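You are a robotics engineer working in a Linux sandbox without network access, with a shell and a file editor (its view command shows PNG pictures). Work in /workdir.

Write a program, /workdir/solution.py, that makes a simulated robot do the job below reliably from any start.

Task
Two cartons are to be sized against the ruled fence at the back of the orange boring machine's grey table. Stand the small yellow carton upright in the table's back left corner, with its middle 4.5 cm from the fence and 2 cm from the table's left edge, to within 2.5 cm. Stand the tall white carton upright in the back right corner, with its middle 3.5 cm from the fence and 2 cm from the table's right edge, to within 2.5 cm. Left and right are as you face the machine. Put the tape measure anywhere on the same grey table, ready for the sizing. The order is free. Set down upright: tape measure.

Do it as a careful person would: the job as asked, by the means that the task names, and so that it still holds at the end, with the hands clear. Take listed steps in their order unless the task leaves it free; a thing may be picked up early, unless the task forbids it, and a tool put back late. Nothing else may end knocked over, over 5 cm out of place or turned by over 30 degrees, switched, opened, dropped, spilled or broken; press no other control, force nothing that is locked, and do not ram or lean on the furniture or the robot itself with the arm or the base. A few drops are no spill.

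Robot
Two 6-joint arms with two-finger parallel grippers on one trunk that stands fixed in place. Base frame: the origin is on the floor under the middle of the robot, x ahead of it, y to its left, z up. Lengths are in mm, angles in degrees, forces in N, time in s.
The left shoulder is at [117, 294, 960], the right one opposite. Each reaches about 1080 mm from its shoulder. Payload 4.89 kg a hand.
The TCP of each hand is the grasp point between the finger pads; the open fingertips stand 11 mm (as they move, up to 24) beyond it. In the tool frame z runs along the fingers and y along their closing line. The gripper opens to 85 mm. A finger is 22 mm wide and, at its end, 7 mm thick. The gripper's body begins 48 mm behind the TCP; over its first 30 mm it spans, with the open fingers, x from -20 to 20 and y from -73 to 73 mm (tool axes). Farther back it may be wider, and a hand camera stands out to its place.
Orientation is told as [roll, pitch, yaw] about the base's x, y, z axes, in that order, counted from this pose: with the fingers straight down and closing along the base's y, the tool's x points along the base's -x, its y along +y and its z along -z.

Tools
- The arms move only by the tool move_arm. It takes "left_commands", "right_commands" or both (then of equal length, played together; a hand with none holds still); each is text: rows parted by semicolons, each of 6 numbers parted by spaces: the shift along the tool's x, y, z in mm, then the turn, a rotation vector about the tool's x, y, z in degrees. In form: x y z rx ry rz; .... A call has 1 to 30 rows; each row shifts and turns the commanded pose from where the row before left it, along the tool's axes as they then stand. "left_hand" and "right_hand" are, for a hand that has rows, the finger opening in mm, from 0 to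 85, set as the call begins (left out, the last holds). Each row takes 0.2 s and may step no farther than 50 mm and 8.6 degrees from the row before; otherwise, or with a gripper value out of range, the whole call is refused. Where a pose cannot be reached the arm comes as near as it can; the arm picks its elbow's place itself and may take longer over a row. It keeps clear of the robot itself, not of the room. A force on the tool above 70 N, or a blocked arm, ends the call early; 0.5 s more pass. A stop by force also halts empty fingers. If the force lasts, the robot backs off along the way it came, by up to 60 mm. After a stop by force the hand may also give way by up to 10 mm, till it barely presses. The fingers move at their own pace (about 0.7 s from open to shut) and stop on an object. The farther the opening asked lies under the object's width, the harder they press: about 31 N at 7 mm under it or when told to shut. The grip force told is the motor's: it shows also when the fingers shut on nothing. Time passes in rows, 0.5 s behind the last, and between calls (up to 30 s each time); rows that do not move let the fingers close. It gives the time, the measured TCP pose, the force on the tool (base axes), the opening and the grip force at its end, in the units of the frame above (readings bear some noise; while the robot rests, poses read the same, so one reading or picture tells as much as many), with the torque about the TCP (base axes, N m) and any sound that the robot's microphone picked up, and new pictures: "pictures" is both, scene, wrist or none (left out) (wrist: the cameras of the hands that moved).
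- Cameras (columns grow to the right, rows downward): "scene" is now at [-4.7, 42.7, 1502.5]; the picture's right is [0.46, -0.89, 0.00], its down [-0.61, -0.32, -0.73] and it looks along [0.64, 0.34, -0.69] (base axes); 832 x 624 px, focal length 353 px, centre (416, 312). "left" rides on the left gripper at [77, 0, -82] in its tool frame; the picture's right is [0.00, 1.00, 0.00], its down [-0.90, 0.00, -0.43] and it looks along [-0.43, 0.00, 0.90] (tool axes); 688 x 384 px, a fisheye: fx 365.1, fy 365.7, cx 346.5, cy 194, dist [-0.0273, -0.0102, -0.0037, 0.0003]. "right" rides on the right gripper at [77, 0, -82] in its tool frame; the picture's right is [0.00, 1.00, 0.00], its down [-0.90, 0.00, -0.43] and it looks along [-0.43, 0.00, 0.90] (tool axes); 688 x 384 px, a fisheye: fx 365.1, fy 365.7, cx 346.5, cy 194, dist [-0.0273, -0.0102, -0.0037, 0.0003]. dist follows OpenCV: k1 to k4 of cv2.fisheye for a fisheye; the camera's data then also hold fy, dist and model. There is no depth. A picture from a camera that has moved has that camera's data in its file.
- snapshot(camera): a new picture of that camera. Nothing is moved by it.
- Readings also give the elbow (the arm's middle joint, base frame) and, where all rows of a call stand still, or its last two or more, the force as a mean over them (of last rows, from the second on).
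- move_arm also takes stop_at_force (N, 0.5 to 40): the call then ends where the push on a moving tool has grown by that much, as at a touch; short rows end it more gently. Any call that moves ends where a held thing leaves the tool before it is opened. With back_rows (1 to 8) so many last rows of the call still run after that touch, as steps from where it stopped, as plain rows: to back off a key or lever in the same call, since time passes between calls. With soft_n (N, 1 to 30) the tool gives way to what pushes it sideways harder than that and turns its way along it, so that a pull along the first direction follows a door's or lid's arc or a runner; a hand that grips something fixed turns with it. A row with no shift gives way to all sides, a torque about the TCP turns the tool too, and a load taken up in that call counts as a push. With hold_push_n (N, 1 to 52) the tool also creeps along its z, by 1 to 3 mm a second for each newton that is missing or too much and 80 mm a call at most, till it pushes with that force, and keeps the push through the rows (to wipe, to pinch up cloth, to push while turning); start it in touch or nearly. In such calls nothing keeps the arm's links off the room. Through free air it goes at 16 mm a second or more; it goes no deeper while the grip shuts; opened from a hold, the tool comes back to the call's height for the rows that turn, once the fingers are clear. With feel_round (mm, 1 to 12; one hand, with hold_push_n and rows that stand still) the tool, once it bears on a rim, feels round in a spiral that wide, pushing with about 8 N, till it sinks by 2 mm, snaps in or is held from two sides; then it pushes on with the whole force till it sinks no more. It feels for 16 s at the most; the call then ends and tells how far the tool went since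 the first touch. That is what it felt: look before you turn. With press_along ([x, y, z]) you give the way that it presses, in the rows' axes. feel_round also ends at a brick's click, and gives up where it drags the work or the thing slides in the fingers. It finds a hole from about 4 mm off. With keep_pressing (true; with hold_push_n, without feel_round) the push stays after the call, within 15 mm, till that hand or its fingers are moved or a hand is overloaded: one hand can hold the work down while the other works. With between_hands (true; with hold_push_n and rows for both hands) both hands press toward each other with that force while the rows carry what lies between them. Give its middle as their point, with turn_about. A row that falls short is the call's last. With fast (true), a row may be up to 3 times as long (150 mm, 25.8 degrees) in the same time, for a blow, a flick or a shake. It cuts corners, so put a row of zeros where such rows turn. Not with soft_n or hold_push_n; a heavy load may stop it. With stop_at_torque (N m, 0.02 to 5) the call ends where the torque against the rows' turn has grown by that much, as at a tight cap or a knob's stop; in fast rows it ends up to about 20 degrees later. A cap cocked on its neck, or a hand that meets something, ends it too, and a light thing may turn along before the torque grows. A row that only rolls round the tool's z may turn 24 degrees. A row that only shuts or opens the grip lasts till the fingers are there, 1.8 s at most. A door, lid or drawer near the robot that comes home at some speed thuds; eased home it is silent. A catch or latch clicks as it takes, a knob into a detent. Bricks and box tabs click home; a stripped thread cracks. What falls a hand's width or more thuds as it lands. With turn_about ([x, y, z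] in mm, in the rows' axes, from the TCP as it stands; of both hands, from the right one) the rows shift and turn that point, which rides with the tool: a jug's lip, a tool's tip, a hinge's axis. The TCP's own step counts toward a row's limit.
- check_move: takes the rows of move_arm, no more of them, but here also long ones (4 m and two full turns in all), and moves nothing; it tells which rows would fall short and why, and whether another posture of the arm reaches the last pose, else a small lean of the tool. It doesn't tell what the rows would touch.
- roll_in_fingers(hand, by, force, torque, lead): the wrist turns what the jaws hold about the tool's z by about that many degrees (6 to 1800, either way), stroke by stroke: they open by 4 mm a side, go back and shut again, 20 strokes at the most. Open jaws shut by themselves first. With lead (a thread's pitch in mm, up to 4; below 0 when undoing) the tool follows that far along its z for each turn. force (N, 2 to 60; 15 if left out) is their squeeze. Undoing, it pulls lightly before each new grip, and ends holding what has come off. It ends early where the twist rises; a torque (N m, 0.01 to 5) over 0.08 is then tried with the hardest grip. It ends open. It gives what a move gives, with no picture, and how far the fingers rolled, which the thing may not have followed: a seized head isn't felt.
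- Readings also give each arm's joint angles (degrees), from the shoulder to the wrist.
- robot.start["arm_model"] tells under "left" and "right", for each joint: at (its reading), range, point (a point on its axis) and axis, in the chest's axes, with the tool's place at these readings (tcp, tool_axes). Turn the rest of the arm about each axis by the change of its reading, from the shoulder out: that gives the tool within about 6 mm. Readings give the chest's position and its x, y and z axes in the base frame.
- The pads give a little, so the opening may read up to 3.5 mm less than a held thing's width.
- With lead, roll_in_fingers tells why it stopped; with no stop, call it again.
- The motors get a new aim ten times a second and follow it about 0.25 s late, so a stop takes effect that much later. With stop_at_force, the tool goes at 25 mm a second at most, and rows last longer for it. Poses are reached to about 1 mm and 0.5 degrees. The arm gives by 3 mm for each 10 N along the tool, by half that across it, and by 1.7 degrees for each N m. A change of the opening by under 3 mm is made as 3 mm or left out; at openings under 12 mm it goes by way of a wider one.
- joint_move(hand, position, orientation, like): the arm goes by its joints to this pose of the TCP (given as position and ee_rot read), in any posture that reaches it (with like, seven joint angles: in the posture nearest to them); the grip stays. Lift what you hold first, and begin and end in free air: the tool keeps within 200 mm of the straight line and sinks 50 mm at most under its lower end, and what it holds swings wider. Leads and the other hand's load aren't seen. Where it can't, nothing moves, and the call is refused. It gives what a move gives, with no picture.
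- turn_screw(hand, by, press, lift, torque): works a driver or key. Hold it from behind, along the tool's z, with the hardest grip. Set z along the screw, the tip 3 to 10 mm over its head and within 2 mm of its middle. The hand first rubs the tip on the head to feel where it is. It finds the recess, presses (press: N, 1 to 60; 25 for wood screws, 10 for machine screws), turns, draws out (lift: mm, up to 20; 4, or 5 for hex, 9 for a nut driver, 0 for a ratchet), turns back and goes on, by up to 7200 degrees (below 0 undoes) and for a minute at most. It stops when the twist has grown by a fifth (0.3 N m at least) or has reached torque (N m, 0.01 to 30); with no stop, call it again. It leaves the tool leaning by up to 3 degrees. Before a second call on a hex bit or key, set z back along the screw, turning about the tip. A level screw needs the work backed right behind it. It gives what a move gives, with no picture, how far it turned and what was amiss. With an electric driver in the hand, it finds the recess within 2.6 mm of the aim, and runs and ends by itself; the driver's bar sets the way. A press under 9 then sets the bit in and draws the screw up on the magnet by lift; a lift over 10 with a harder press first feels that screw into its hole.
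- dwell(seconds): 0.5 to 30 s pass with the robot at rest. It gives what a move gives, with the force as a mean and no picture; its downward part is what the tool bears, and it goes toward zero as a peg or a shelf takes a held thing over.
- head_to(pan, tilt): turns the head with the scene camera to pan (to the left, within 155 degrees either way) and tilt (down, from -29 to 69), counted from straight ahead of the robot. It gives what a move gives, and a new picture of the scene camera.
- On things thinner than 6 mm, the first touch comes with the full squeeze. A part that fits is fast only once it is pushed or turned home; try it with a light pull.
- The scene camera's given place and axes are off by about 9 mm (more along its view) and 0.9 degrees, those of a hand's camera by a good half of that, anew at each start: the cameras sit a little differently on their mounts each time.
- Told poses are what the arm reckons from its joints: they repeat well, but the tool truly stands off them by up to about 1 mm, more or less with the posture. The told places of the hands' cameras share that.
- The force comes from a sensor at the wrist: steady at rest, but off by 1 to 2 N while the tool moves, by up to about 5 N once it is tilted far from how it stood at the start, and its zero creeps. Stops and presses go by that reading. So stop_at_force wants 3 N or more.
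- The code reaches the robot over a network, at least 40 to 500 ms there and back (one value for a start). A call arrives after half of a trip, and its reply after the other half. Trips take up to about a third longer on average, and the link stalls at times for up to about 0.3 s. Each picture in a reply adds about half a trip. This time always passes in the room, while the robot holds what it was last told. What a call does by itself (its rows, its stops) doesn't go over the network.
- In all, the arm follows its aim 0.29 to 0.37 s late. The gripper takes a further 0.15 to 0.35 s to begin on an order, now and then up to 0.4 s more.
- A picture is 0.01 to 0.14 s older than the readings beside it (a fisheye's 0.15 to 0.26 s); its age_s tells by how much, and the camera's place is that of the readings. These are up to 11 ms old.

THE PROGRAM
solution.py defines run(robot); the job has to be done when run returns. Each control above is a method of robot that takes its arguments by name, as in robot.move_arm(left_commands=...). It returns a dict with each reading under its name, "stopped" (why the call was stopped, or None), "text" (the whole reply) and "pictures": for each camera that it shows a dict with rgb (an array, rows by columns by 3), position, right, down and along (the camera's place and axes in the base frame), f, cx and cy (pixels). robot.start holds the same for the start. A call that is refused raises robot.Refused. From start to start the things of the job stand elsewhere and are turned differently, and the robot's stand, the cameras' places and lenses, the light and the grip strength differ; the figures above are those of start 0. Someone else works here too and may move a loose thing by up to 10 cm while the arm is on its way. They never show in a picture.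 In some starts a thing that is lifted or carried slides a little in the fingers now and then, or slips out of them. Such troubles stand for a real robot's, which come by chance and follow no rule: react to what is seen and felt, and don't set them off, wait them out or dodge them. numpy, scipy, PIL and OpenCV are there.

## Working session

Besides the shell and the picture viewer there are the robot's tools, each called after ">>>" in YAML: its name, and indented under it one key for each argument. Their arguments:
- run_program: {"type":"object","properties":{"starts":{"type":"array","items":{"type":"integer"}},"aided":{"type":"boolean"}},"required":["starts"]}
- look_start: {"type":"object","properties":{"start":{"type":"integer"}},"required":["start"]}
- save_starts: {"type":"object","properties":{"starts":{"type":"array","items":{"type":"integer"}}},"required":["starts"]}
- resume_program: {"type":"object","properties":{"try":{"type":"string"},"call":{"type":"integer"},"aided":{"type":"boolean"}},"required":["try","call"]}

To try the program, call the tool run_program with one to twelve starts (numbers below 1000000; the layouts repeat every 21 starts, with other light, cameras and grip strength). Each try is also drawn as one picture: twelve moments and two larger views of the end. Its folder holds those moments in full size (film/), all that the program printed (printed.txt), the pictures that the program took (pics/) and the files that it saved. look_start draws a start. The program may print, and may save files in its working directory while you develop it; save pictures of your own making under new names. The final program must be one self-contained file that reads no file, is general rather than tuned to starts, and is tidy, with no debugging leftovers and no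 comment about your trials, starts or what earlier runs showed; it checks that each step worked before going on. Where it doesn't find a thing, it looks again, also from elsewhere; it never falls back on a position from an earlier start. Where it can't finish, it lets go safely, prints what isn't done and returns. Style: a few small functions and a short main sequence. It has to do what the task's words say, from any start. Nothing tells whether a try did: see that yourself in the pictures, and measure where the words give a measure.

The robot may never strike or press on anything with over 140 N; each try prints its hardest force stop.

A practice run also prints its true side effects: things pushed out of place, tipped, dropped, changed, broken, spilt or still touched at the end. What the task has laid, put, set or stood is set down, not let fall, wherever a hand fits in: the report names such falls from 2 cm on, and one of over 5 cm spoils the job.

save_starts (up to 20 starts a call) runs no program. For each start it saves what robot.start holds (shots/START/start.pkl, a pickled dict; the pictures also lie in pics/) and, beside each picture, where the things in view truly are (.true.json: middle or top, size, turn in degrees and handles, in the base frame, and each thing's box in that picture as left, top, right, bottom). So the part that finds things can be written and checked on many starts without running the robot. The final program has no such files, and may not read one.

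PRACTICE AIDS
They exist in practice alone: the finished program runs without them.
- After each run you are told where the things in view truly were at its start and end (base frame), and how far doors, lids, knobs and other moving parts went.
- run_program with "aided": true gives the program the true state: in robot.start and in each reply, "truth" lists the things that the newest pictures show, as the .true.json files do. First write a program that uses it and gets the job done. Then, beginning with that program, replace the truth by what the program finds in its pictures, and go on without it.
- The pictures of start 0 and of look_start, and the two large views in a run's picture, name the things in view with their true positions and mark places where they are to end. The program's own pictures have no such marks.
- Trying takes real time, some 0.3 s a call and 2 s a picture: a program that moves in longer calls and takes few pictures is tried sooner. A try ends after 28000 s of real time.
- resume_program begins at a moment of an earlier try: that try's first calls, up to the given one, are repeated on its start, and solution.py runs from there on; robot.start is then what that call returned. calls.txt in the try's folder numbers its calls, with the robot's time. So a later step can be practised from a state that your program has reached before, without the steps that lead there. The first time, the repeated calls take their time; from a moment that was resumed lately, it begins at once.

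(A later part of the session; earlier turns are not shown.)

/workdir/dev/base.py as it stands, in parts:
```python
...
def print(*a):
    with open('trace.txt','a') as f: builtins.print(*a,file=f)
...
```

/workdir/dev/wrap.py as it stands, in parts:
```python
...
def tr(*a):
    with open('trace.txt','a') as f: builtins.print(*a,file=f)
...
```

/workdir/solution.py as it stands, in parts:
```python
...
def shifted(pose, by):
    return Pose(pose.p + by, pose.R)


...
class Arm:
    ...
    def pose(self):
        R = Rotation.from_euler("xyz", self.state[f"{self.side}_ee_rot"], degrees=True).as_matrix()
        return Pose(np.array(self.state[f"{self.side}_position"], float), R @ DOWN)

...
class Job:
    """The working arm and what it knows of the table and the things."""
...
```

View /workdir/runs/017_start1023/film.png

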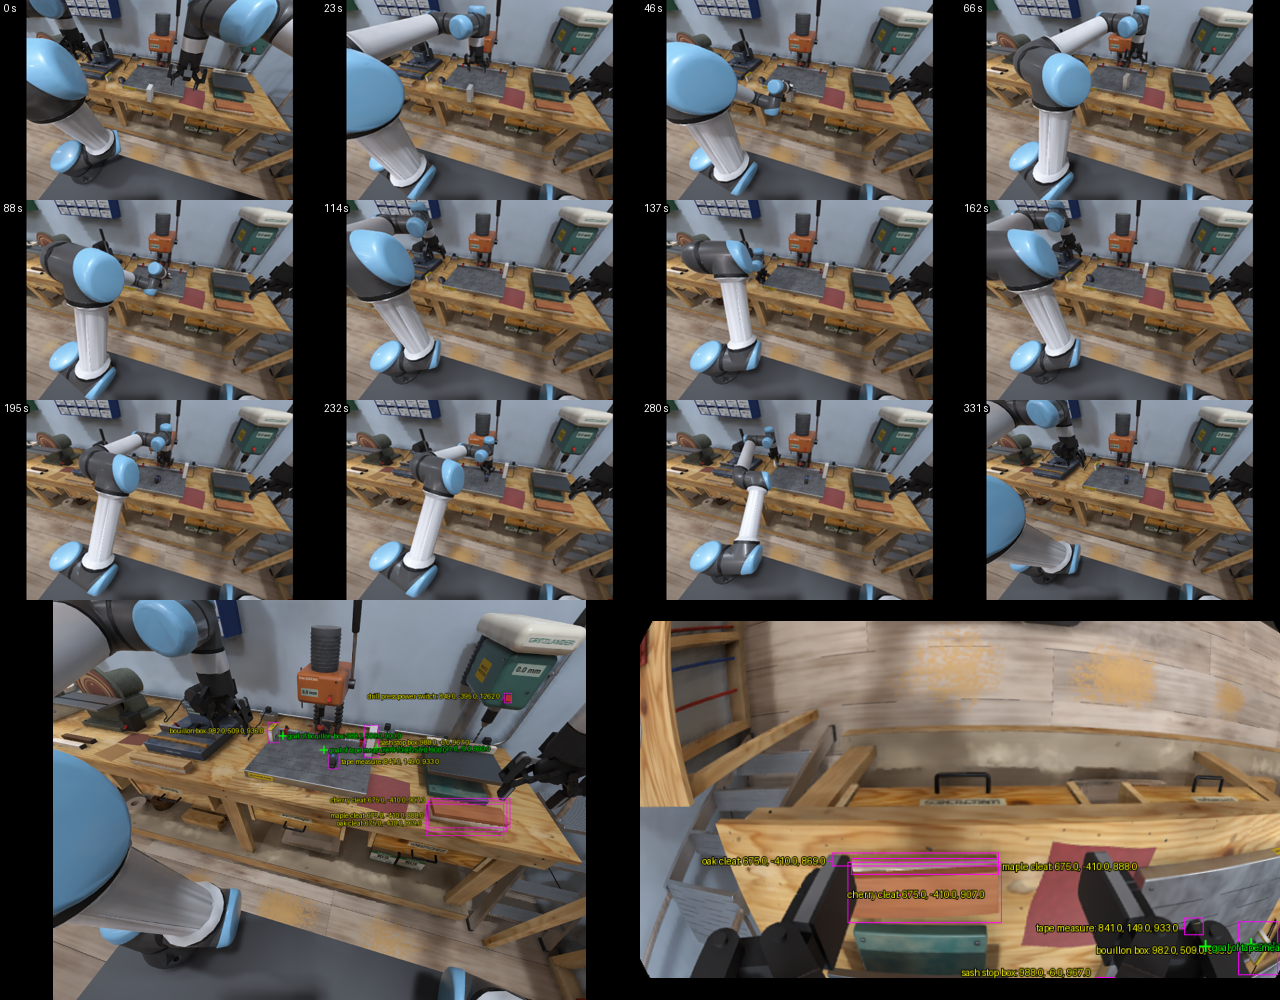

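>>> run_program:
  starts: [1009,1011,1012,1013,1014,1015,1016,1017,1018,1019,1020,2116]

```text
start 1009: the program ran to its end; ended at 187 s after 88 calls; force stops 0; side effects: none; picture: runs/018_start1009/film.png
truly, at the start (base frame, mm): bouillon box middle [625.0, 282.0, 896.0], turned -180.0 degrees; hinge borer table top [910.0, 250.0, 900.0], turned -90.0 degrees; sash stop box middle [620.0, 91.0, 927.0], turned -180.0 degrees; tape measure middle [622.0, 184.0, 893.0], turned 63.0 degrees; shop rag middle [747.0, -112.0, 861.0], its own corners [[637.0, 3.0, 861.0], [615.0, -194.0, 861.0], [850.0, -222.0, 861.0], [874.0, -24.0, 860.0]], 100% lying open; cherry cleat middle [675.0, -410.0, 907.0], turned -86.0 degrees; maple cleat middle [675.0, -410.0, 888.0], turned -88.0 degrees; oak cleat middle [675.0, -410.0, 869.0], turned -90.0 degrees
truly, at the end (base frame, mm): bouillon box middle [979.0, 511.0, 936.0], turned -180.0 degrees; hinge borer table top [910.0, 250.0, 900.0], turned -90.0 degrees; sash stop box middle [991.0, -5.0, 967.0], turned -180.0 degrees; tape measure middle [837.0, 153.0, 933.0], turned 1.0 degrees; cherry cleat middle [675.0, -410.0, 907.0], turned -86.0 degrees; maple cleat middle [675.0, -410.0, 888.0], turned -88.0 degrees; oak cleat middle [675.0, -410.0, 869.0], turned -90.0 degrees; drill press power switch middle [849.0, -395.0, 1262.0], turned to -0.0 degrees (shut 0.0, open 50.0)
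truly, parts that move: hinge borer power switch turns from 0 (shut) to 50 (open) degrees: -0 at the start, -0 to -0 on the way, -0 at the end; hinge borer quill slides from 0 (shut) to 92 (open) mm: -0 at the start, -0 to -0 on the way, -0 at the end; hinge borer bit turns from 0 (shut) to 360 (open) degrees: 0 at the start, 0 to 0 on the way, 0 at the end; hinge borer lever turns from 0 (shut) to 65 (open) degrees: -0 at the start, -0 to -0 on the way, -0 at the end; hinge borer left fence stop slides from 0 (shut) to 140 (open) mm: 55 at the start, 55 to 55 on the way, 55 at the end; hinge borer right fence stop slides from 0 (shut) to 140 (open) mm: 55 at the start, 55 to 55 on the way, 55 at the end; drill press power switch turns from 0 (shut) to 50 (open) degrees: -0 at the start, -0 to -0 on the way, -0 at the end; butt hinges drawer slides from 0 (shut) to 360 (open) mm: 0 at the start, 0 to 0 on the way, 0 at the end
The white carton stands in its place.
The tape measure stands in its place.
The yellow carton stands in its place.

start 1011: the program ran to its end; ended at 207 s after 84 calls; force stops 0; side effects: none; picture: runs/018_start1011/film.png
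truly, at the start (base frame, mm): bouillon box middle [763.0, 707.0, 896.0], turned -180.0 degrees; hinge borer table top [910.0, 250.0, 900.0], turned -90.0 degrees; sash stop box middle [615.0, 113.0, 927.0], turned -180.0 degrees; tape measure middle [621.0, 268.0, 893.0], turned 17.0 degrees
truly, at the end (base frame, mm): bouillon box middle [981.0, 508.0, 936.0], turned -180.0 degrees; hinge borer table top [910.0, 250.0, 900.0], turned -90.0 degrees; sash stop box middle [991.0, -4.0, 967.0], turned -179.0 degrees; tape measure middle [838.0, 150.0, 933.0], turned 0.0 degrees; cherry cleat middle [675.0, -410.0, 907.0], turned -86.0 degrees; maple cleat middle [675.0, -410.0, 888.0], turned -88.0 degrees; oak cleat middle [675.0, -410.0, 869.0], turned -90.0 degrees; drill press power switch middle [849.0, -395.0, 1262.0], turned to -0.0 degrees (shut 0.0, open 50.0)
truly, parts that move: drill press power switch turns from 0 (shut) to 50 (open) degrees: -0 at the start, -0 to -0 on the way, -0 at the end; hinge borer power switch turns from 0 (shut) to 50 (open) degrees: -0 at the start, -0 to -0 on the way, -0 at the end; hinge borer quill slides from 0 (shut) to 92 (open) mm: -0 at the start, -0 to -0 on the way, -0 at the end; hinge borer bit turns from 0 (shut) to 360 (open) degrees: 0 at the start, 0 to 0 on the way, 0 at the end; hinge borer lever turns from 0 (shut) to 65 (open) degrees: -0 at the start, -0 to -0 on the way, -0 at the end; hinge borer left fence stop slides from 0 (shut) to 140 (open) mm: 55 at the start, 55 to 55 on the way, 55 at the end; hinge borer right fence stop slides from 0 (shut) to 140 (open) mm: 55 at the start, 55 to 55 on the way, 55 at the end; butt hinges drawer slides from 0 (shut) to 360 (open) mm: 0 at the start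, 0 to 0 on the way, 0 at the end
The white carton stands in its place.
The tape measure stands in its place.
The yellow carton stands in its place.

start 1012: the program ran to its end; ended at 312 s after 125 calls; force stops 0; side effects: none; picture: runs/018_start1012/film.png
truly, at the start (base frame, mm): bouillon box middle [837.0, 614.0, 896.0], turned 180.0 degrees; hinge borer table top [910.0, 250.0, 900.0], turned -90.0 degrees; sash stop box middle [639.0, 257.0, 927.0], turned 180.0 degrees; tape measure middle [626.0, 391.0, 893.0], turned 96.0 degrees
truly, at the end (base frame, mm): bouillon box middle [982.0, 507.0, 936.0], turned 180.0 degrees; hinge borer table top [910.0, 250.0, 900.0], turned -90.0 degrees; sash stop box middle [989.0, -7.0, 967.0], turned 180.0 degrees; tape measure middle [839.0, 149.0, 933.0], turned 179.0 degrees; cherry cleat middle [675.0, -410.0, 907.0], turned -86.0 degrees; maple cleat middle [675.0, -410.0, 888.0], turned -88.0 degrees; oak cleat middle [675.0, -410.0, 869.0], turned -90.0 degrees; drill press power switch middle [849.0, -395.0, 1262.0], turned to -0.0 degrees (shut 0.0, open 50.0)
truly, parts that move: hinge borer power switch turns from 0 (shut) to 50 (open) degrees: -0 at the start, -0 to -0 on the way, -0 at the end; hinge borer quill slides from 0 (shut) to 92 (open) mm: -0 at the start, -0 to -0 on the way, -0 at the end; hinge borer bit turns from 0 (shut) to 360 (open) degrees: 0 at the start, 0 to 0 on the way, 0 at the end; hinge borer lever turns from 0 (shut) to 65 (open) degrees: -0 at the start, -0 to -0 on the way, -0 at the end; hinge borer left fence stop slides from 0 (shut) to 140 (open) mm: 55 at the start, 55 to 55 on the way, 55 at the end; hinge borer right fence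 stop slides from 0 (shut) to 140 (open) mm: 55 at the start, 55 to 55 on the way, 55 at the end; drill press power switch turns from 0 (shut) to 50 (open) degrees: -0 at the start, -0 to -0 on the way, -0 at the end; butt hinges drawer slides from 0 (shut) to 360 (open) mm: 0 at the start, 0 to 0 on the way, 0 at the end
The white carton stands in its place.
The tape measure stands in its place.
The yellow carton stands in its place.

start 1013: the program ran to its end; ended at 186 s after 81 calls; force stops 0; side effects: none; picture: runs/018_start1013/film.png
truly, at the start (base frame, mm): bouillon box middle [668.0, 640.0, 896.0], turned 180.0 degrees; hinge borer table top [910.0, 300.0, 900.0], turned -90.0 degrees; sash stop box middle [637.0, 486.0, 927.0], turned 180.0 degrees; tape measure middle [635.0, 321.0, 893.0], turned -141.0 degrees; shop rag middle [747.0, -62.0, 861.0], its own corners [[637.0, 53.0, 861.0], [615.0, -145.0, 861.0], [850.0, -172.0, 861.0], [874.0, 26.0, 860.0]], 100% lying open
truly, at the end (base frame, mm): bouillon box middle [981.0, 557.0, 936.0], turned 180.0 degrees; hinge borer table top [910.0, 300.0, 900.0], turned -90.0 degrees; sash stop box middle [988.0, 41.0, 967.0], turned 180.0 degrees; tape measure middle [838.0, 197.0, 933.0], turned 180.0 degrees; cherry cleat middle [675.0, -360.0, 907.0], turned -86.0 degrees; maple cleat middle [675.0, -360.0, 888.0], turned -88.0 degrees; oak cleat middle [675.0, -360.0, 869.0], turned -90.0 degrees; hinge borer power switch middle [909.0, 250.0, 1167.0], turned to -0.0 degrees (shut 0.0, open 50.0)
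truly, parts that move: hinge borer power switch turns from 0 (shut) to 50 (open) degrees: -0 at the start, -0 to -0 on the way, -0 at the end; hinge borer quill slides from 0 (shut) to 92 (open) mm: -0 at the start, -0 to -0 on the way, -0 at the end; hinge borer bit turns from 0 (shut) to 360 (open) degrees: 0 at the start, 0 to 0 on the way, 0 at the end; hinge borer lever turns from 0 (shut) to 65 (open) degrees: -0 at the start, -0 to -0 on the way, -0 at the end; hinge borer left fence stop slides from 0 (shut) to 140 (open) mm: 55 at the start, 55 to 55 on the way, 55 at the end; hinge borer right fence stop slides from 0 (shut) to 140 (open) mm: 55 at the start, 55 to 55 on the way, 55 at the end; butt hinges drawer slides from 0 (shut) to 360 (open) mm: 0 at the start, 0 to 0 on the way, 0 at the end; drill press bit turns from 0 (shut) to 360 (open) degrees: 0 at the start, 0 to 0 on the way, 0 at the end
The white carton stands in its place.
The tape measure stands in its place.
The yellow carton stands in its place.

start 1014: the program ran to its end; ended at 182 s after 80 calls; force stops 0; side effects: none; picture: runs/018_start1014/film.png
truly, at the start (base frame, mm): bouillon box middle [653.0, 642.0, 896.0], turned 180.0 degrees; hinge borer table top [910.0, 250.0, 900.0], turned -90.0 degrees; sash stop box middle [640.0, 157.0, 927.0], turned 180.0 degrees; tape measure middle [612.0, 238.0, 893.0], turned -123.0 degrees
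truly, at the end (base frame, mm): bouillon box middle [978.0, 509.0, 936.0], turned -180.0 degrees; hinge borer table top [910.0, 250.0, 900.0], turned -90.0 degrees; sash stop box middle [992.0, -4.0, 967.0], turned -180.0 degrees; tape measure middle [842.0, 151.0, 933.0], turned -180.0 degrees; cherry cleat middle [675.0, -410.0, 907.0], turned -86.0 degrees; maple cleat middle [675.0, -410.0, 888.0], turned -88.0 degrees; oak cleat middle [675.0, -410.0, 869.0], turned -90.0 degrees
truly, parts that move: hinge borer power switch turns from 0 (shut) to 50 (open) degrees: -0 at the start, -0 to -0 on the way, -0 at the end; hinge borer quill slides from 0 (shut) to 92 (open) mm: -0 at the start, -0 to -0 on the way, -0 at the end; hinge borer bit turns from 0 (shut) to 360 (open) degrees: 0 at the start, 0 to 0 on the way, 0 at the end; hinge borer lever turns from 0 (shut) to 65 (open) degrees: -0 at the start, -0 to -0 on the way, -0 at the end; hinge borer left fence stop slides from 0 (shut) to 140 (open) mm: 55 at the start, 55 to 55 on the way, 55 at the end; hinge borer right fence stop slides from 0 (shut) to 140 (open) mm: 55 at the start, 55 to 55 on the way, 55 at the end; drill press power switch turns from 0 (shut) to 50 (open) degrees: -0 at the start, -0 to -0 on the way, -0 at the end; butt hinges drawer slides from 0 (shut) to 360 (open) mm: 0 at the start, 0 to 0 on the way, 0 at the end
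The white carton stands in its place.
The tape measure stands in its place.
The yellow carton stands in its place.

start 1015: the program ran to its end; ended at 188 s after 90 calls; force stops 0; side effects: none; picture: runs/018_start1015/film.png
truly, at the start (base frame, mm): bouillon box middle [694.0, 605.0, 896.0], turned 180.0 degrees; hinge borer table top [910.0, 250.0, 900.0], turned -90.0 degrees; sash stop box middle [613.0, 86.0, 927.0], turned 180.0 degrees; tape measure middle [614.0, 324.0, 893.0], turned -93.0 degrees; shop rag middle [747.0, -112.0, 861.0], its own corners [[637.0, 3.0, 861.0], [615.0, -195.0, 861.0], [850.0, -222.0, 861.0], [874.0, -24.0, 860.0]], 100% lying open; hinge borer power switch middle [909.0, 200.0, 1167.0], turned to -0.0 degrees (shut 0.0, open 50.0)
truly, at the end (base frame, mm): bouillon box middle [980.0, 507.0, 936.0], turned -180.0 degrees; hinge borer table top [910.0, 250.0, 900.0], turned -90.0 degrees; sash stop box middle [990.0, -8.0, 967.0], turned 180.0 degrees; tape measure middle [840.0, 148.0, 933.0], turned 180.0 degrees; cherry cleat middle [675.0, -410.0, 907.0], turned -86.0 degrees; maple cleat middle [675.0, -410.0, 888.0], turned -88.0 degrees; oak cleat middle [675.0, -410.0, 869.0], turned -90.0 degrees; drill press power switch middle [849.0, -395.0, 1262.0], turned to -0.0 degrees (shut 0.0, open 50.0)
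truly, parts that move: hinge borer power switch turns from 0 (shut) to 50 (open) degrees: -0 at the start, -0 to -0 on the way, -0 at the end; hinge borer quill slides from 0 (shut) to 92 (open) mm: -0 at the start, -0 to -0 on the way, -0 at the end; hinge borer bit turns from 0 (shut) to 360 (open) degrees: 0 at the start, 0 to 0 on the way, 0 at the end; hinge borer lever turns from 0 (shut) to 65 (open) degrees: -0 at the start, -0 to -0 on the way, -0 at the end; hinge borer left fence stop slides from 0 (shut) to 140 (open) mm: 55 at the start, 55 to 55 on the way, 55 at the end; hinge borer right fence stop slides from 0 (shut) to 140 (open) mm: 55 at the start, 55 to 55 on the way, 55 at the end; drill press power switch turns from 0 (shut) to 50 (open) degrees: -0 at the start, -0 to -0 on the way, -0 at the end; butt hinges drawer slides from 0 (shut) to 360 (open) mm: 0 at the start, 0 to 0 on the way, 0 at the end
The white carton stands in its place.
The tape measure stands in its place.
The yellow carton stands in its place.

start 1016: the program ran to its end; ended at 248 s after 98 calls; force stops 0; side effects: none; picture: runs/018_start1016/film.png
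truly, at the start (base frame, mm): bouillon box middle [672.0, 436.0, 896.0], turned 180.0 degrees; hinge borer table top [960.0, 300.0, 900.0], turned -90.0 degrees; sash stop box middle [671.0, 190.0, 927.0], turned 180.0 degrees; tape measure middle [680.0, 305.0, 893.0], turned -88.0 degrees; shop rag middle [797.0, -62.0, 861.0], its own corners [[687.0, 53.0, 861.0], [665.0, -145.0, 861.0], [900.0, -172.0, 861.0], [924.0, 26.0, 860.0]], 100% lying open
truly, at the end (base frame, mm): bouillon box middle [1035.0, 555.0, 936.0], turned 180.0 degrees; hinge borer table top [960.0, 300.0, 900.0], turned -90.0 degrees; sash stop box middle [1040.0, 42.0, 967.0], turned 179.0 degrees; tape measure middle [888.0, 199.0, 933.0], turned 0.0 degrees; cherry cleat middle [725.0, -360.0, 907.0], turned -86.0 degrees; maple cleat middle [725.0, -360.0, 888.0], turned -88.0 degrees
truly, parts that move: hinge borer power switch turns from 0 (shut) to 50 (open) degrees: -0 at the start, -0 to -0 on the way, -0 at the end; hinge borer quill slides from 0 (shut) to 92 (open) mm: -0 at the start, -0 to -0 on the way, -0 at the end; hinge borer bit turns from 0 (shut) to 360 (open) degrees: 0 at the start, 0 to 0 on the way, 0 at the end; hinge borer lever turns from 0 (shut) to 65 (open) degrees: -0 at the start, -0 to -0 on the way, -0 at the end; hinge borer left fence stop slides from 0 (shut) to 140 (open) mm: 55 at the start, 55 to 55 on the way, 55 at the end; hinge borer right fence stop slides from 0 (shut) to 140 (open) mm: 55 at the start, 55 to 55 on the way, 55 at the end; butt hinges drawer slides from 0 (shut) to 360 (open) mm: 0 at the start, 0 to 0 on the way, 0 at the end; drill press bit turns from 0 (shut) to 360 (open) degrees: 0 at the start, 0 to 0 on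 the way, 0 at the end
The white carton stands in its place.
The tape measure stands in its place.
The yellow carton stands in its place.

start 1017: the program ran to its end; ended at 185 s after 105 calls; force stops 0; side effects: none; picture: runs/018_start1017/film.png
truly, at the start (base frame, mm): bouillon box middle [620.0, 253.0, 896.0], turned -180.0 degrees; hinge borer table top [910.0, 250.0, 900.0], turned -90.0 degrees; sash stop box middle [610.0, 34.0, 927.0], turned -180.0 degrees; tape measure middle [630.0, 165.0, 893.0], turned -49.0 degrees; hinge borer power switch middle [909.0, 200.0, 1167.0], turned to -0.0 degrees (shut 0.0, open 50.0)
truly, at the end (base frame, mm): bouillon box middle [979.0, 509.0, 936.0], turned 180.0 degrees; hinge borer table top [910.0, 250.0, 900.0], turned -90.0 degrees; sash stop box middle [988.0, -8.0, 967.0], turned 180.0 degrees; tape measure middle [840.0, 150.0, 933.0], turned 0.0 degrees; cherry cleat middle [675.0, -410.0, 907.0], turned -86.0 degrees; maple cleat middle [675.0, -410.0, 888.0], turned -88.0 degrees; oak cleat middle [675.0, -410.0, 869.0], turned -90.0 degrees; drill press power switch middle [849.0, -395.0, 1262.0], turned to -0.0 degrees (shut 0.0, open 50.0)
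truly, parts that move: hinge borer power switch turns from 0 (shut) to 50 (open) degrees: -0 at the start, -0 to -0 on the way, -0 at the end; drill press power switch turns from 0 (shut) to 50 (open) degrees: -0 at the start, -0 to -0 on the way, -0 at the end; hinge borer quill slides from 0 (shut) to 92 (open) mm: -0 at the start, -0 to -0 on the way, -0 at the end; hinge borer bit turns from 0 (shut) to 360 (open) degrees: 0 at the start, 0 to 0 on the way, 0 at the end; hinge borer lever turns from 0 (shut) to 65 (open) degrees: -0 at the start, -0 to -0 on the way, -0 at the end; hinge borer left fence stop slides from 0 (shut) to 140 (open) mm: 55 at the start, 55 to 55 on the way, 55 at the end; hinge borer right fence stop slides from 0 (shut) to 140 (open) mm: 55 at the start, 55 to 55 on the way, 55 at the end; butt hinges drawer slides from 0 (shut) to 360 (open) mm: 0 at the start, 0 to 0 on the way, 0 at the end
The white carton stands in its place.
The tape measure stands in its place.
The yellow carton stands in its place.

start 1018: the program ran to its end; ended at 198 s after 90 calls; force stops 0; side effects: none; picture: runs/018_start1018/film.png
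truly, at the start (base frame, mm): bouillon box middle [732.0, 596.0, 896.0], turned 180.0 degrees; hinge borer table top [910.0, 250.0, 900.0], turned -90.0 degrees; sash stop box middle [624.0, 87.0, 927.0], turned 180.0 degrees; tape measure middle [624.0, 421.0, 893.0], turned -21.0 degrees; shop rag middle [747.0, -112.0, 861.0], its own corners [[637.0, 3.0, 861.0], [615.0, -195.0, 861.0], [850.0, -222.0, 861.0], [874.0, -24.0, 860.0]], 100% lying open
truly, at the end (base frame, mm): bouillon box middle [981.0, 506.0, 936.0], turned 180.0 degrees; hinge borer table top [910.0, 250.0, 900.0], turned -90.0 degrees; sash stop box middle [989.0, -8.0, 967.0], turned -180.0 degrees; tape measure middle [841.0, 149.0, 933.0], turned -1.0 degrees; cherry cleat middle [675.0, -410.0, 907.0], turned -86.0 degrees; maple cleat middle [675.0, -410.0, 888.0], turned -88.0 degrees; oak cleat middle [675.0, -410.0, 869.0], turned -90.0 degrees
truly, parts that move: hinge borer power switch turns from 0 (shut) to 50 (open) degrees: -0 at the start, -0 to -0 on the way, -0 at the end; hinge borer quill slides from 0 (shut) to 92 (open) mm: -0 at the start, -0 to -0 on the way, -0 at the end; hinge borer bit turns from 0 (shut) to 360 (open) degrees: 0 at the start, 0 to 0 on the way, 0 at the end; hinge borer lever turns from 0 (shut) to 65 (open) degrees: -0 at the start, -0 to -0 on the way, -0 at the end; hinge borer left fence stop slides from 0 (shut) to 140 (open) mm: 55 at the start, 55 to 55 on the way, 55 at the end; hinge borer right fence stop slides from 0 (shut) to 140 (open) mm: 55 at the start, 55 to 55 on the way, 55 at the end; drill press power switch turns from 0 (shut) to 50 (open) degrees: -0 at the start, -0 to -0 on the way, -0 at the end; butt hinges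 drawer slides from 0 (shut) to 360 (open) mm: 0 at the start, 0 to 0 on the way, 0 at the end
The white carton stands in its place.
The tape measure stands in its place.
The yellow carton stands in its place.

start 1019: the program ran to its end; ended at 204 s after 80 calls; force stops 0; side effects: none; picture: runs/018_start1019/film.png
truly, at the start (base frame, mm): bouillon box middle [705.0, 647.0, 896.0], turned 180.0 degrees; hinge borer table top [910.0, 250.0, 900.0], turned -90.0 degrees; sash stop box middle [634.0, 136.0, 927.0], turned 180.0 degrees; tape measure middle [617.0, 315.0, 893.0], turned -88.0 degrees
truly, at the end (base frame, mm): bouillon box middle [981.0, 508.0, 936.0], turned 180.0 degrees; hinge borer table top [910.0, 250.0, 900.0], turned -90.0 degrees; sash stop box middle [992.0, -6.0, 967.0], turned -180.0 degrees; tape measure middle [841.0, 149.0, 933.0], turned 180.0 degrees; cherry cleat middle [675.0, -410.0, 907.0], turned -86.0 degrees; maple cleat middle [675.0, -410.0, 888.0], turned -88.0 degrees; oak cleat middle [675.0, -410.0, 869.0], turned -90.0 degrees; drill press power switch middle [849.0, -395.0, 1262.0], turned to -0.0 degrees (shut 0.0, open 50.0)
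truly, parts that move: drill press power switch turns from 0 (shut) to 50 (open) degrees: -0 at the start, -0 to -0 on the way, -0 at the end; hinge borer power switch turns from 0 (shut) to 50 (open) degrees: -0 at the start, -0 to -0 on the way, -0 at the end; hinge borer quill slides from 0 (shut) to 92 (open) mm: -0 at the start, -0 to -0 on the way, -0 at the end; hinge borer bit turns from 0 (shut) to 360 (open) degrees: 0 at the start, 0 to 0 on the way, 0 at the end; hinge borer lever turns from 0 (shut) to 65 (open) degrees: -0 at the start, -0 to -0 on the way, -0 at the end; hinge borer left fence stop slides from 0 (shut) to 140 (open) mm: 55 at the start, 55 to 55 on the way, 55 at the end; hinge borer right fence stop slides from 0 (shut) to 140 (open) mm: 55 at the start, 55 to 55 on the way, 55 at the end; butt hinges drawer slides from 0 (shut) to 360 (open) mm: 0 at the start, 0 to 0 on the way, 0 at the end
The white carton stands in its place.
The tape measure stands in its place.
The yellow carton stands in its place.

start 1020: the program ran to its end; ended at 189 s after 81 calls; force stops 0; side effects: none; picture: runs/018_start1020/film.png
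truly, at the start (base frame, mm): bouillon box middle [684.0, 665.0, 896.0], turned 180.0 degrees; hinge borer table top [910.0, 250.0, 900.0], turned -90.0 degrees; sash stop box middle [639.0, 260.0, 927.0], turned 180.0 degrees; tape measure middle [645.0, 565.0, 893.0], turned 55.0 degrees; shop rag middle [747.0, -112.0, 861.0], its own corners [[637.0, 3.0, 861.0], [615.0, -195.0, 861.0], [850.0, -222.0, 861.0], [874.0, -24.0, 860.0]], 100% lying open
truly, at the end (base frame, mm): bouillon box middle [979.0, 508.0, 936.0], turned 180.0 degrees; hinge borer table top [910.0, 250.0, 900.0], turned -90.0 degrees; sash stop box middle [991.0, -6.0, 967.0], turned 180.0 degrees; tape measure middle [843.0, 149.0, 933.0], turned 179.0 degrees; cherry cleat middle [675.0, -410.0, 907.0], turned -86.0 degrees; maple cleat middle [675.0, -410.0, 888.0], turned -88.0 degrees; oak cleat middle [675.0, -410.0, 869.0], turned -90.0 degrees; drill press power switch middle [849.0, -395.0, 1262.0], turned to -0.0 degrees (shut 0.0, open 50.0)
truly, parts that move: hinge borer power switch turns from 0 (shut) to 50 (open) degrees: -0 at the start, -0 to -0 on the way, -0 at the end; hinge borer quill slides from 0 (shut) to 92 (open) mm: -0 at the start, -0 to -0 on the way, -0 at the end; hinge borer bit turns from 0 (shut) to 360 (open) degrees: 0 at the start, 0 to 0 on the way, 0 at the end; hinge borer lever turns from 0 (shut) to 65 (open) degrees: -0 at the start, -0 to -0 on the way, -0 at the end; hinge borer left fence stop slides from 0 (shut) to 140 (open) mm: 55 at the start, 55 to 55 on the way, 55 at the end; hinge borer right fence stop slides from 0 (shut) to 140 (open) mm: 55 at the start, 55 to 55 on the way, 55 at the end; drill press power switch turns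 from 0 (shut) to 50 (open) degrees: -0 at the start, -0 to -0 on the way, -0 at the end; butt hinges drawer slides from 0 (shut) to 360 (open) mm: 0 at the start, 0 to 0 on the way, 0 at the end
The white carton stands in its place.
The tape measure stands in its place.
The yellow carton stands in its place.

start 2116: the program ran to its end; ended at 178 s after 86 calls; force stops 0; side effects: none; picture: runs/018_start2116/film.png
truly, at the start (base frame, mm): bouillon box middle [808.0, 662.0, 896.0], turned 180.0 degrees; hinge borer table top [910.0, 250.0, 900.0], turned -90.0 degrees; sash stop box middle [634.0, 107.0, 927.0], turned 180.0 degrees; tape measure middle [627.0, 409.0, 893.0], turned 22.0 degrees; shop rag middle [747.0, -112.0, 861.0], its own corners [[637.0, 3.0, 861.0], [615.0, -195.0, 861.0], [850.0, -222.0, 861.0], [874.0, -24.0, 860.0]], 100% lying open; hinge borer power switch middle [909.0, 200.0, 1167.0], turned to -0.0 degrees (shut 0.0, open 50.0)
truly, at the end (base frame, mm): bouillon box middle [982.0, 507.0, 936.0], turned 180.0 degrees; hinge borer table top [910.0, 250.0, 900.0], turned -90.0 degrees; sash stop box middle [990.0, -7.0, 967.0], turned 180.0 degrees; tape measure middle [838.0, 148.0, 933.0], turned 0.0 degrees; cherry cleat middle [675.0, -410.0, 907.0], turned -86.0 degrees; maple cleat middle [675.0, -410.0, 888.0], turned -88.0 degrees; oak cleat middle [675.0, -410.0, 869.0], turned -90.0 degrees; drill press power switch middle [849.0, -395.0, 1262.0], turned to -0.0 degrees (shut 0.0, open 50.0)
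truly, parts that move: hinge borer power switch turns from 0 (shut) to 50 (open) degrees: -0 at the start, -0 to -0 on the way, -0 at the end; hinge borer quill slides from 0 (shut) to 92 (open) mm: -0 at the start, -0 to -0 on the way, -0 at the end; hinge borer bit turns from 0 (shut) to 360 (open) degrees: 0 at the start, 0 to 0 on the way, 0 at the end; hinge borer lever turns from 0 (shut) to 65 (open) degrees: -0 at the start, -0 to -0 on the way, -0 at the end; hinge borer left fence stop slides from 0 (shut) to 140 (open) mm: 55 at the start, 55 to 55 on the way, 55 at the end; hinge borer right fence stop slides from 0 (shut) to 140 (open) mm: 55 at the start, 55 to 55 on the way, 55 at the end; drill press power switch turns from 0 (shut) to 50 (open) degrees: -0 at the start, -0 to -0 on the way, -0 at the end; butt hinges drawer slides from 0 (shut) to 360 (open) mm: 0 at the start, 0 to 0 on the way, 0 at the end
The white carton stands in its place.
The tape measure stands in its place.
The yellow carton stands in its place.
```

```bash
cd /workdir; for d in runs/017_start* runs/018_start*; do python3 - $d <<'E'
import sys,re
s=''.join({'snapshot':'S','check_move':'c'}.get(l.split()[3],'m') for l in open(sys.argv[1]+'/calls.txt'))
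print(sys.argv[1][5:],[len(x) for x in re.findall(r'c+m+S(m+)',s)])
E
done; cmp solution.py runs/018_start2116/solution.py && echo same; grep -n -i -e 'open(' -e 'truth' -e 'start [0-9]' -e 'trial' solution.py; tail -16 solution.py
```

```text
017_start1008 [8, 7, 8, 8]
017_start1010 [8, 8, 9]
017_start1021 [8, 8, 8]
017_start1022 [8, 8, 8]
017_start1023 [7, 8, 7, 7, 8, 9]
017_start1024 [7, 8, 7, 8, 8]
017_start1025 [8, 8, 8]
017_start1026 [8, 8, 8]
017_start1027 [8, 8, 8]
017_start20 [8, 8, 8]
018_start1009 [8, 8, 8]
018_start1011 [8, 8, 8]
018_start1012 [8, 8, 7, 7, 7, 8]
018_start1013 [9, 8, 8]
018_start1014 [8, 8, 8]
018_start1015 [8, 8, 8]
018_start1016 [7, 8, 8, 8]
018_start1017 [8, 8, 9]
018_start1018 [8, 8, 8]
018_start1019 [8, 8, 8]
018_start1020 [8, 9, 8]
018_start2116 [8, 8, 8]
same
94:        trials = random.multivariate_normal(best, spread, samples)
95:        elite = trials[np.argsort(-score(trials))[:samples // 6]]
        return attempt > 0


def run(robot):
    Arm(robot, "right").move(Pose(np.array([420.0, -330.0, 1200.0]), DOWN))
    job = Job(robot)
    if not job.survey():
        print("Nothing is done: the machine's table was not found.")
        return
    for _ in range(4):
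        handled = [job.settle(thing) for thing in job.things]
        if not any(handled):
            break
    job.travel(Pose(np.array([500.0, 400.0, 1200.0]), DOWN))
    for thing in job.things:
        print(f"The {thing.name} stands in its place." if thing.done else f"Not done: the {thing.name}.")
```

View /workdir/runs/018_start1012/film.png

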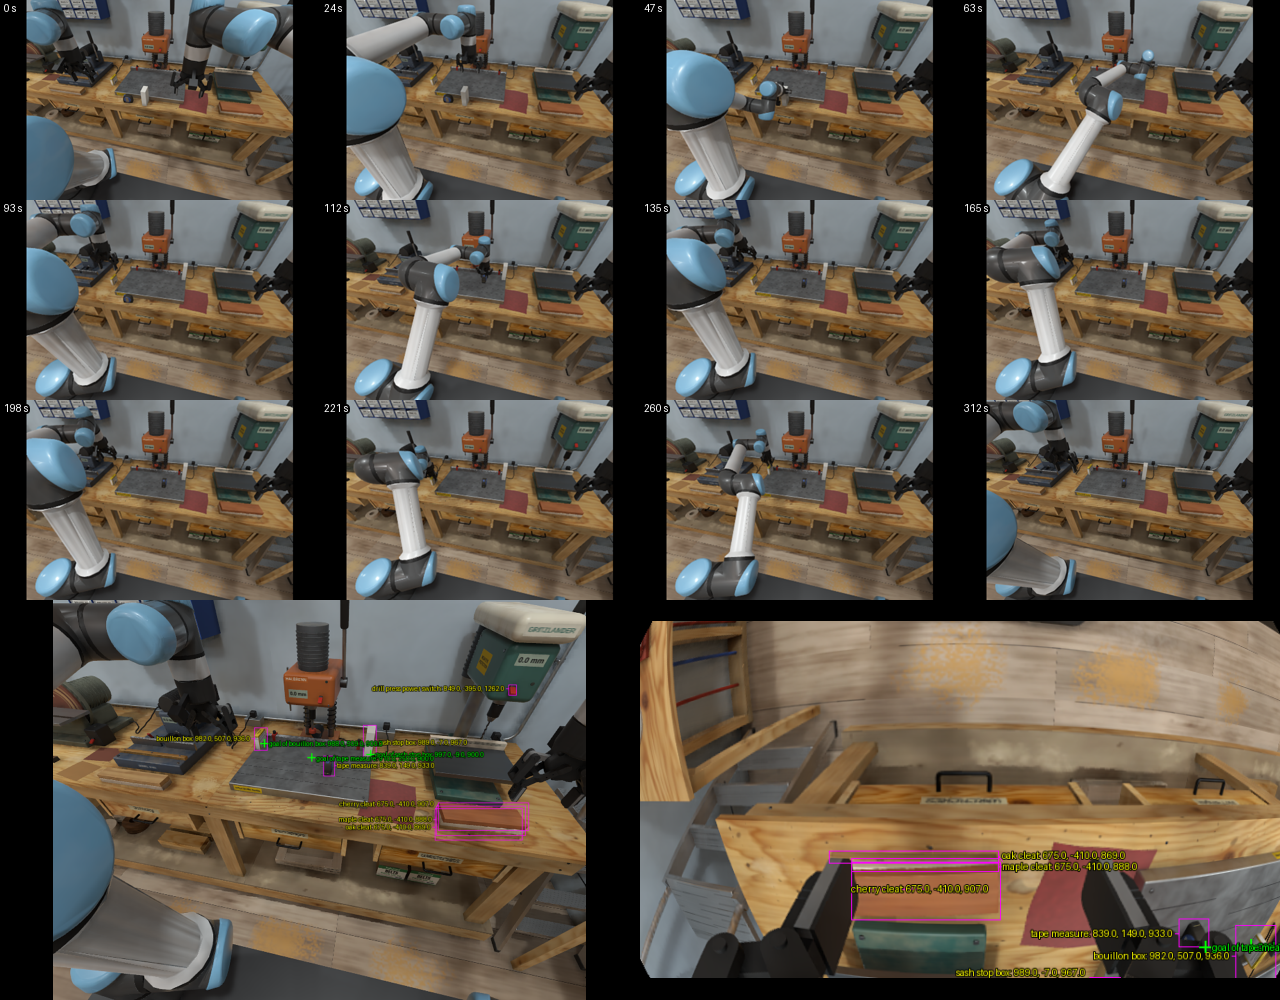

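```bash
cd /workdir; cp solution.py dev/final.py; cat > dev/stale.py <<'E'

# ---- dev only: the first plan for each thing starts from a stale position
_plan=Job.plan; STALE=set()
def plan(self,thing):
    if thing.name not in STALE:
        STALE.add(thing.name); rnd=np.random.default_rng(int(abs(thing.pose.p.sum())*1000))
        d=rnd.choice([15,30,60,100]); by=np.array([rnd.uniform(-.3,.1),1 if thing.pose.p[1]>500 else rnd.choice([-1,1]),0]); by*=d/np.linalg.norm(by)
        thing.pose=shifted(thing.pose,by); tr('STALE',by)
    return _plan(self,thing)
Job.plan=plan
E
cat dev/final.py dev/wrap.py dev/stale.py > solution.py
```

```text
(no output)
```

>>> run_program:
  starts: [22,27,29]
  aided: true

```text
start 22: the program ran to its end; ended at 293 s after 148 calls; force stops 0; side effects: none; picture: runs/019_start22/film.png
truly, at the start (base frame, mm): bouillon box middle [625.0, 282.0, 896.0], turned -180.0 degrees; hinge borer table top [910.0, 250.0, 900.0], turned -90.0 degrees; sash stop box middle [620.0, 91.0, 927.0], turned -180.0 degrees; tape measure middle [622.0, 184.0, 893.0], turned 63.0 degrees; hinge borer power switch middle [909.0, 200.0, 1167.0], turned to -0.0 degrees (shut 0.0, open 50.0); hinge borer quill middle [985.0, 250.0, 1140.0], slid to -0.0 (shut 0.0, open 92.0); hinge borer bit middle [985.0, 250.0, 1055.0], turned to 0.0 degrees (shut 0.0, open 360.0)
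truly, at the end (base frame, mm): bouillon box middle [980.0, 507.0, 936.0], turned 180.0 degrees; hinge borer table top [910.0, 250.0, 900.0], turned -90.0 degrees; sash stop box middle [988.0, -6.0, 967.0], turned 180.0 degrees; tape measure middle [839.0, 150.0, 933.0], turned 0.0 degrees; cherry cleat middle [675.0, -410.0, 907.0], turned -86.0 degrees; maple cleat middle [675.0, -410.0, 888.0], turned -88.0 degrees; oak cleat middle [675.0, -410.0, 869.0], turned -90.0 degrees; drill press power switch middle [849.0, -395.0, 1262.0], turned to -0.0 degrees (shut 0.0, open 50.0)
truly, parts that move: hinge borer power switch turns from 0 (shut) to 50 (open) degrees: -0 at the start, -0 to -0 on the way, -0 at the end; hinge borer quill slides from 0 (shut) to 92 (open) mm: -0 at the start, -0 to -0 on the way, -0 at the end; hinge borer bit turns from 0 (shut) to 360 (open) degrees: 0 at the start, 0 to 0 on the way, 0 at the end; hinge borer lever turns from 0 (shut) to 65 (open) degrees: -0 at the start, -0 to -0 on the way, -0 at the end; hinge borer left fence stop slides from 0 (shut) to 140 (open) mm: 55 at the start, 55 to 55 on the way, 55 at the end; hinge borer right fence stop slides from 0 (shut) to 140 (open) mm: 55 at the start, 55 to 55 on the way, 55 at the end; drill press power switch turns from 0 (shut) to 50 (open) degrees: -0 at the start, -0 to -0 on the way, -0 at the end; butt hinges drawer slides from 0 (shut) to 360 (open) mm: 0 at the start, 0 to 0 on the way, 0 at the end
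The white carton stands in its place.
The tape measure stands in its place.
The yellow carton stands in its place.

start 27: the program ran to its end; ended at 295 s after 115 calls; force stops 0; side effects: none; picture: runs/019_start27/film.png
truly, at the start (base frame, mm): bouillon box middle [653.0, 642.0, 896.0], turned 180.0 degrees; hinge borer table top [910.0, 250.0, 900.0], turned -90.0 degrees; sash stop box middle [640.0, 157.0, 927.0], turned 180.0 degrees; tape measure middle [612.0, 238.0, 893.0], turned -123.0 degrees
truly, at the end (base frame, mm): bouillon box middle [981.0, 508.0, 936.0], turned -180.0 degrees; hinge borer table top [910.0, 250.0, 900.0], turned -90.0 degrees; sash stop box middle [990.0, -5.0, 967.0], turned 180.0 degrees; tape measure middle [840.0, 150.0, 933.0], turned 180.0 degrees; cherry cleat middle [675.0, -410.0, 907.0], turned -86.0 degrees; maple cleat middle [675.0, -410.0, 888.0], turned -88.0 degrees; oak cleat middle [675.0, -410.0, 869.0], turned -90.0 degrees
truly, parts that move: hinge borer power switch turns from 0 (shut) to 50 (open) degrees: -0 at the start, -0 to -0 on the way, -0 at the end; hinge borer quill slides from 0 (shut) to 92 (open) mm: -0 at the start, -0 to -0 on the way, -0 at the end; hinge borer bit turns from 0 (shut) to 360 (open) degrees: 0 at the start, 0 to 0 on the way, 0 at the end; hinge borer lever turns from 0 (shut) to 65 (open) degrees: -0 at the start, -0 to -0 on the way, -0 at the end; hinge borer left fence stop slides from 0 (shut) to 140 (open) mm: 55 at the start, 55 to 55 on the way, 55 at the end; hinge borer right fence stop slides from 0 (shut) to 140 (open) mm: 55 at the start, 55 to 55 on the way, 55 at the end; drill press power switch turns from 0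 (shut) to 50 (open) degrees: -0 at the start, -0 to -0 on the way, -0 at the end; butt hinges drawer slides from 0 (shut) to 360 (open) mm: 0 at the start, 0 to 0 on the way, 0 at the end
The white carton stands in its place.
The tape measure stands in its place.
The yellow carton stands in its place.

start 29: the program ran to its end; ended at 253 s after 128 calls; force stops 0; side effects: none; picture: runs/019_start29/film.png
truly, at the start (base frame, mm): bouillon box middle [672.0, 436.0, 896.0], turned 180.0 degrees; hinge borer table top [960.0, 300.0, 900.0], turned -90.0 degrees; sash stop box middle [671.0, 190.0, 927.0], turned 180.0 degrees; tape measure middle [680.0, 305.0, 893.0], turned -88.0 degrees
truly, at the end (base frame, mm): bouillon box middle [1031.0, 559.0, 936.0], turned -180.0 degrees; hinge borer table top [960.0, 300.0, 900.0], turned -90.0 degrees; sash stop box middle [1041.0, 43.0, 967.0], turned 180.0 degrees; tape measure middle [890.0, 202.0, 933.0], turned 0.0 degrees; cherry cleat middle [725.0, -360.0, 907.0], turned -86.0 degrees; maple cleat middle [725.0, -360.0, 888.0], turned -88.0 degrees
truly, parts that move: hinge borer power switch turns from 0 (shut) to 50 (open) degrees: -0 at the start, -0 to -0 on the way, -0 at the end; hinge borer quill slides from 0 (shut) to 92 (open) mm: -0 at the start, -0 to -0 on the way, -0 at the end; hinge borer bit turns from 0 (shut) to 360 (open) degrees: 0 at the start, 0 to 0 on the way, 0 at the end; hinge borer lever turns from 0 (shut) to 65 (open) degrees: -0 at the start, -0 to -0 on the way, -0 at the end; hinge borer left fence stop slides from 0 (shut) to 140 (open) mm: 55 at the start, 55 to 55 on the way, 55 at the end; hinge borer right fence stop slides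 from 0 (shut) to 140 (open) mm: 55 at the start, 55 to 55 on the way, 55 at the end; butt hinges drawer slides from 0 (shut) to 360 (open) mm: 0 at the start, 0 to 0 on the way, 0 at the end; drill press bit turns from 0 (shut) to 360 (open) degrees: 0 at the start, 0 to 0 on the way, 0 at the end
The white carton stands in its place.
The tape measure stands in its place.
The yellow carton stands in its place.
```

```bash
cd /workdir; cp dev/final.py solution.py; for d in runs/019_start*; do echo == $d; grep -e STALE -e still_there -e 'plan.*None' $d/trace.txt | sed 's/  */ /g' | cut -c1-60 | tr '\n' ';'; echo; done
```

```text
== runs/019_start22
STALE [-9.2 99.6 0. ];white still_there #17-18 32s cpu0.2 False TRUE [620. 91. 927;white still_there #44-45 61s cpu0.2 True TRUE [620. 91. 927.;STALE [-23.7 97.2 0. ];tape still_there #62-63 105s cpu0.2 False TRUE [622. 184. 89;tape still_there #75-76 135s cpu0.1 True TRUE [622. 184. 893;tape still_there #88-89 164s cpu0.2 True TRUE [775. 168. 933;STALE [ 1.1 -100. 0. ];yellow still_there #108-109 203s cpu0.2 False TRUE [625. 282;yellow still_there #123-124 229s cpu0.2 True TRUE [625. 282.;
== runs/019_start27
STALE [-0.5 30. 0. ];white still_there #17-18 40s cpu0.2 False TRUE [640. 157. 92;white still_there #28-29 64s cpu0.2 True TRUE [640. 157. 927;STALE [ -8.7 -99.6 0. ];tape still_there #46-47 116s cpu0.2 False TRUE [612. 238. 89;tape still_there #59-60 152s cpu0.2 True TRUE [612. 238. 893;STALE [-3.1 14.7 0. ];yellow still_there #79-80 202s cpu0.2 False TRUE [653. 642. ;yellow still_there #90-91 223s cpu0.2 True TRUE [653. 642. 8;
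== runs/019_start29
STALE [-7.4 29.1 0. ];white still_there #17-18 32s cpu0.2 False TRUE [671. 190. 92;white still_there #30-31 50s cpu0.1 True TRUE [671. 190. 927;STALE [ 9. -99.6 0. ];tape still_there #48-49 96s cpu0.1 False TRUE [680. 305. 893;tape still_there #61-62 126s cpu0.1 True TRUE [680. 305. 893;STALE [ 9.1 99.6 0. ];yellow still_there #85-86 166s cpu0.2 False TRUE [672. 436. ;yellow still_there #103-104 191s cpu0.2 True TRUE [672. 436.;
```

```bash
cd /workdir; cmp solution.py runs/018_start2116/solution.py && echo identical; rm -rf __pycache__
```

```text
identical
```

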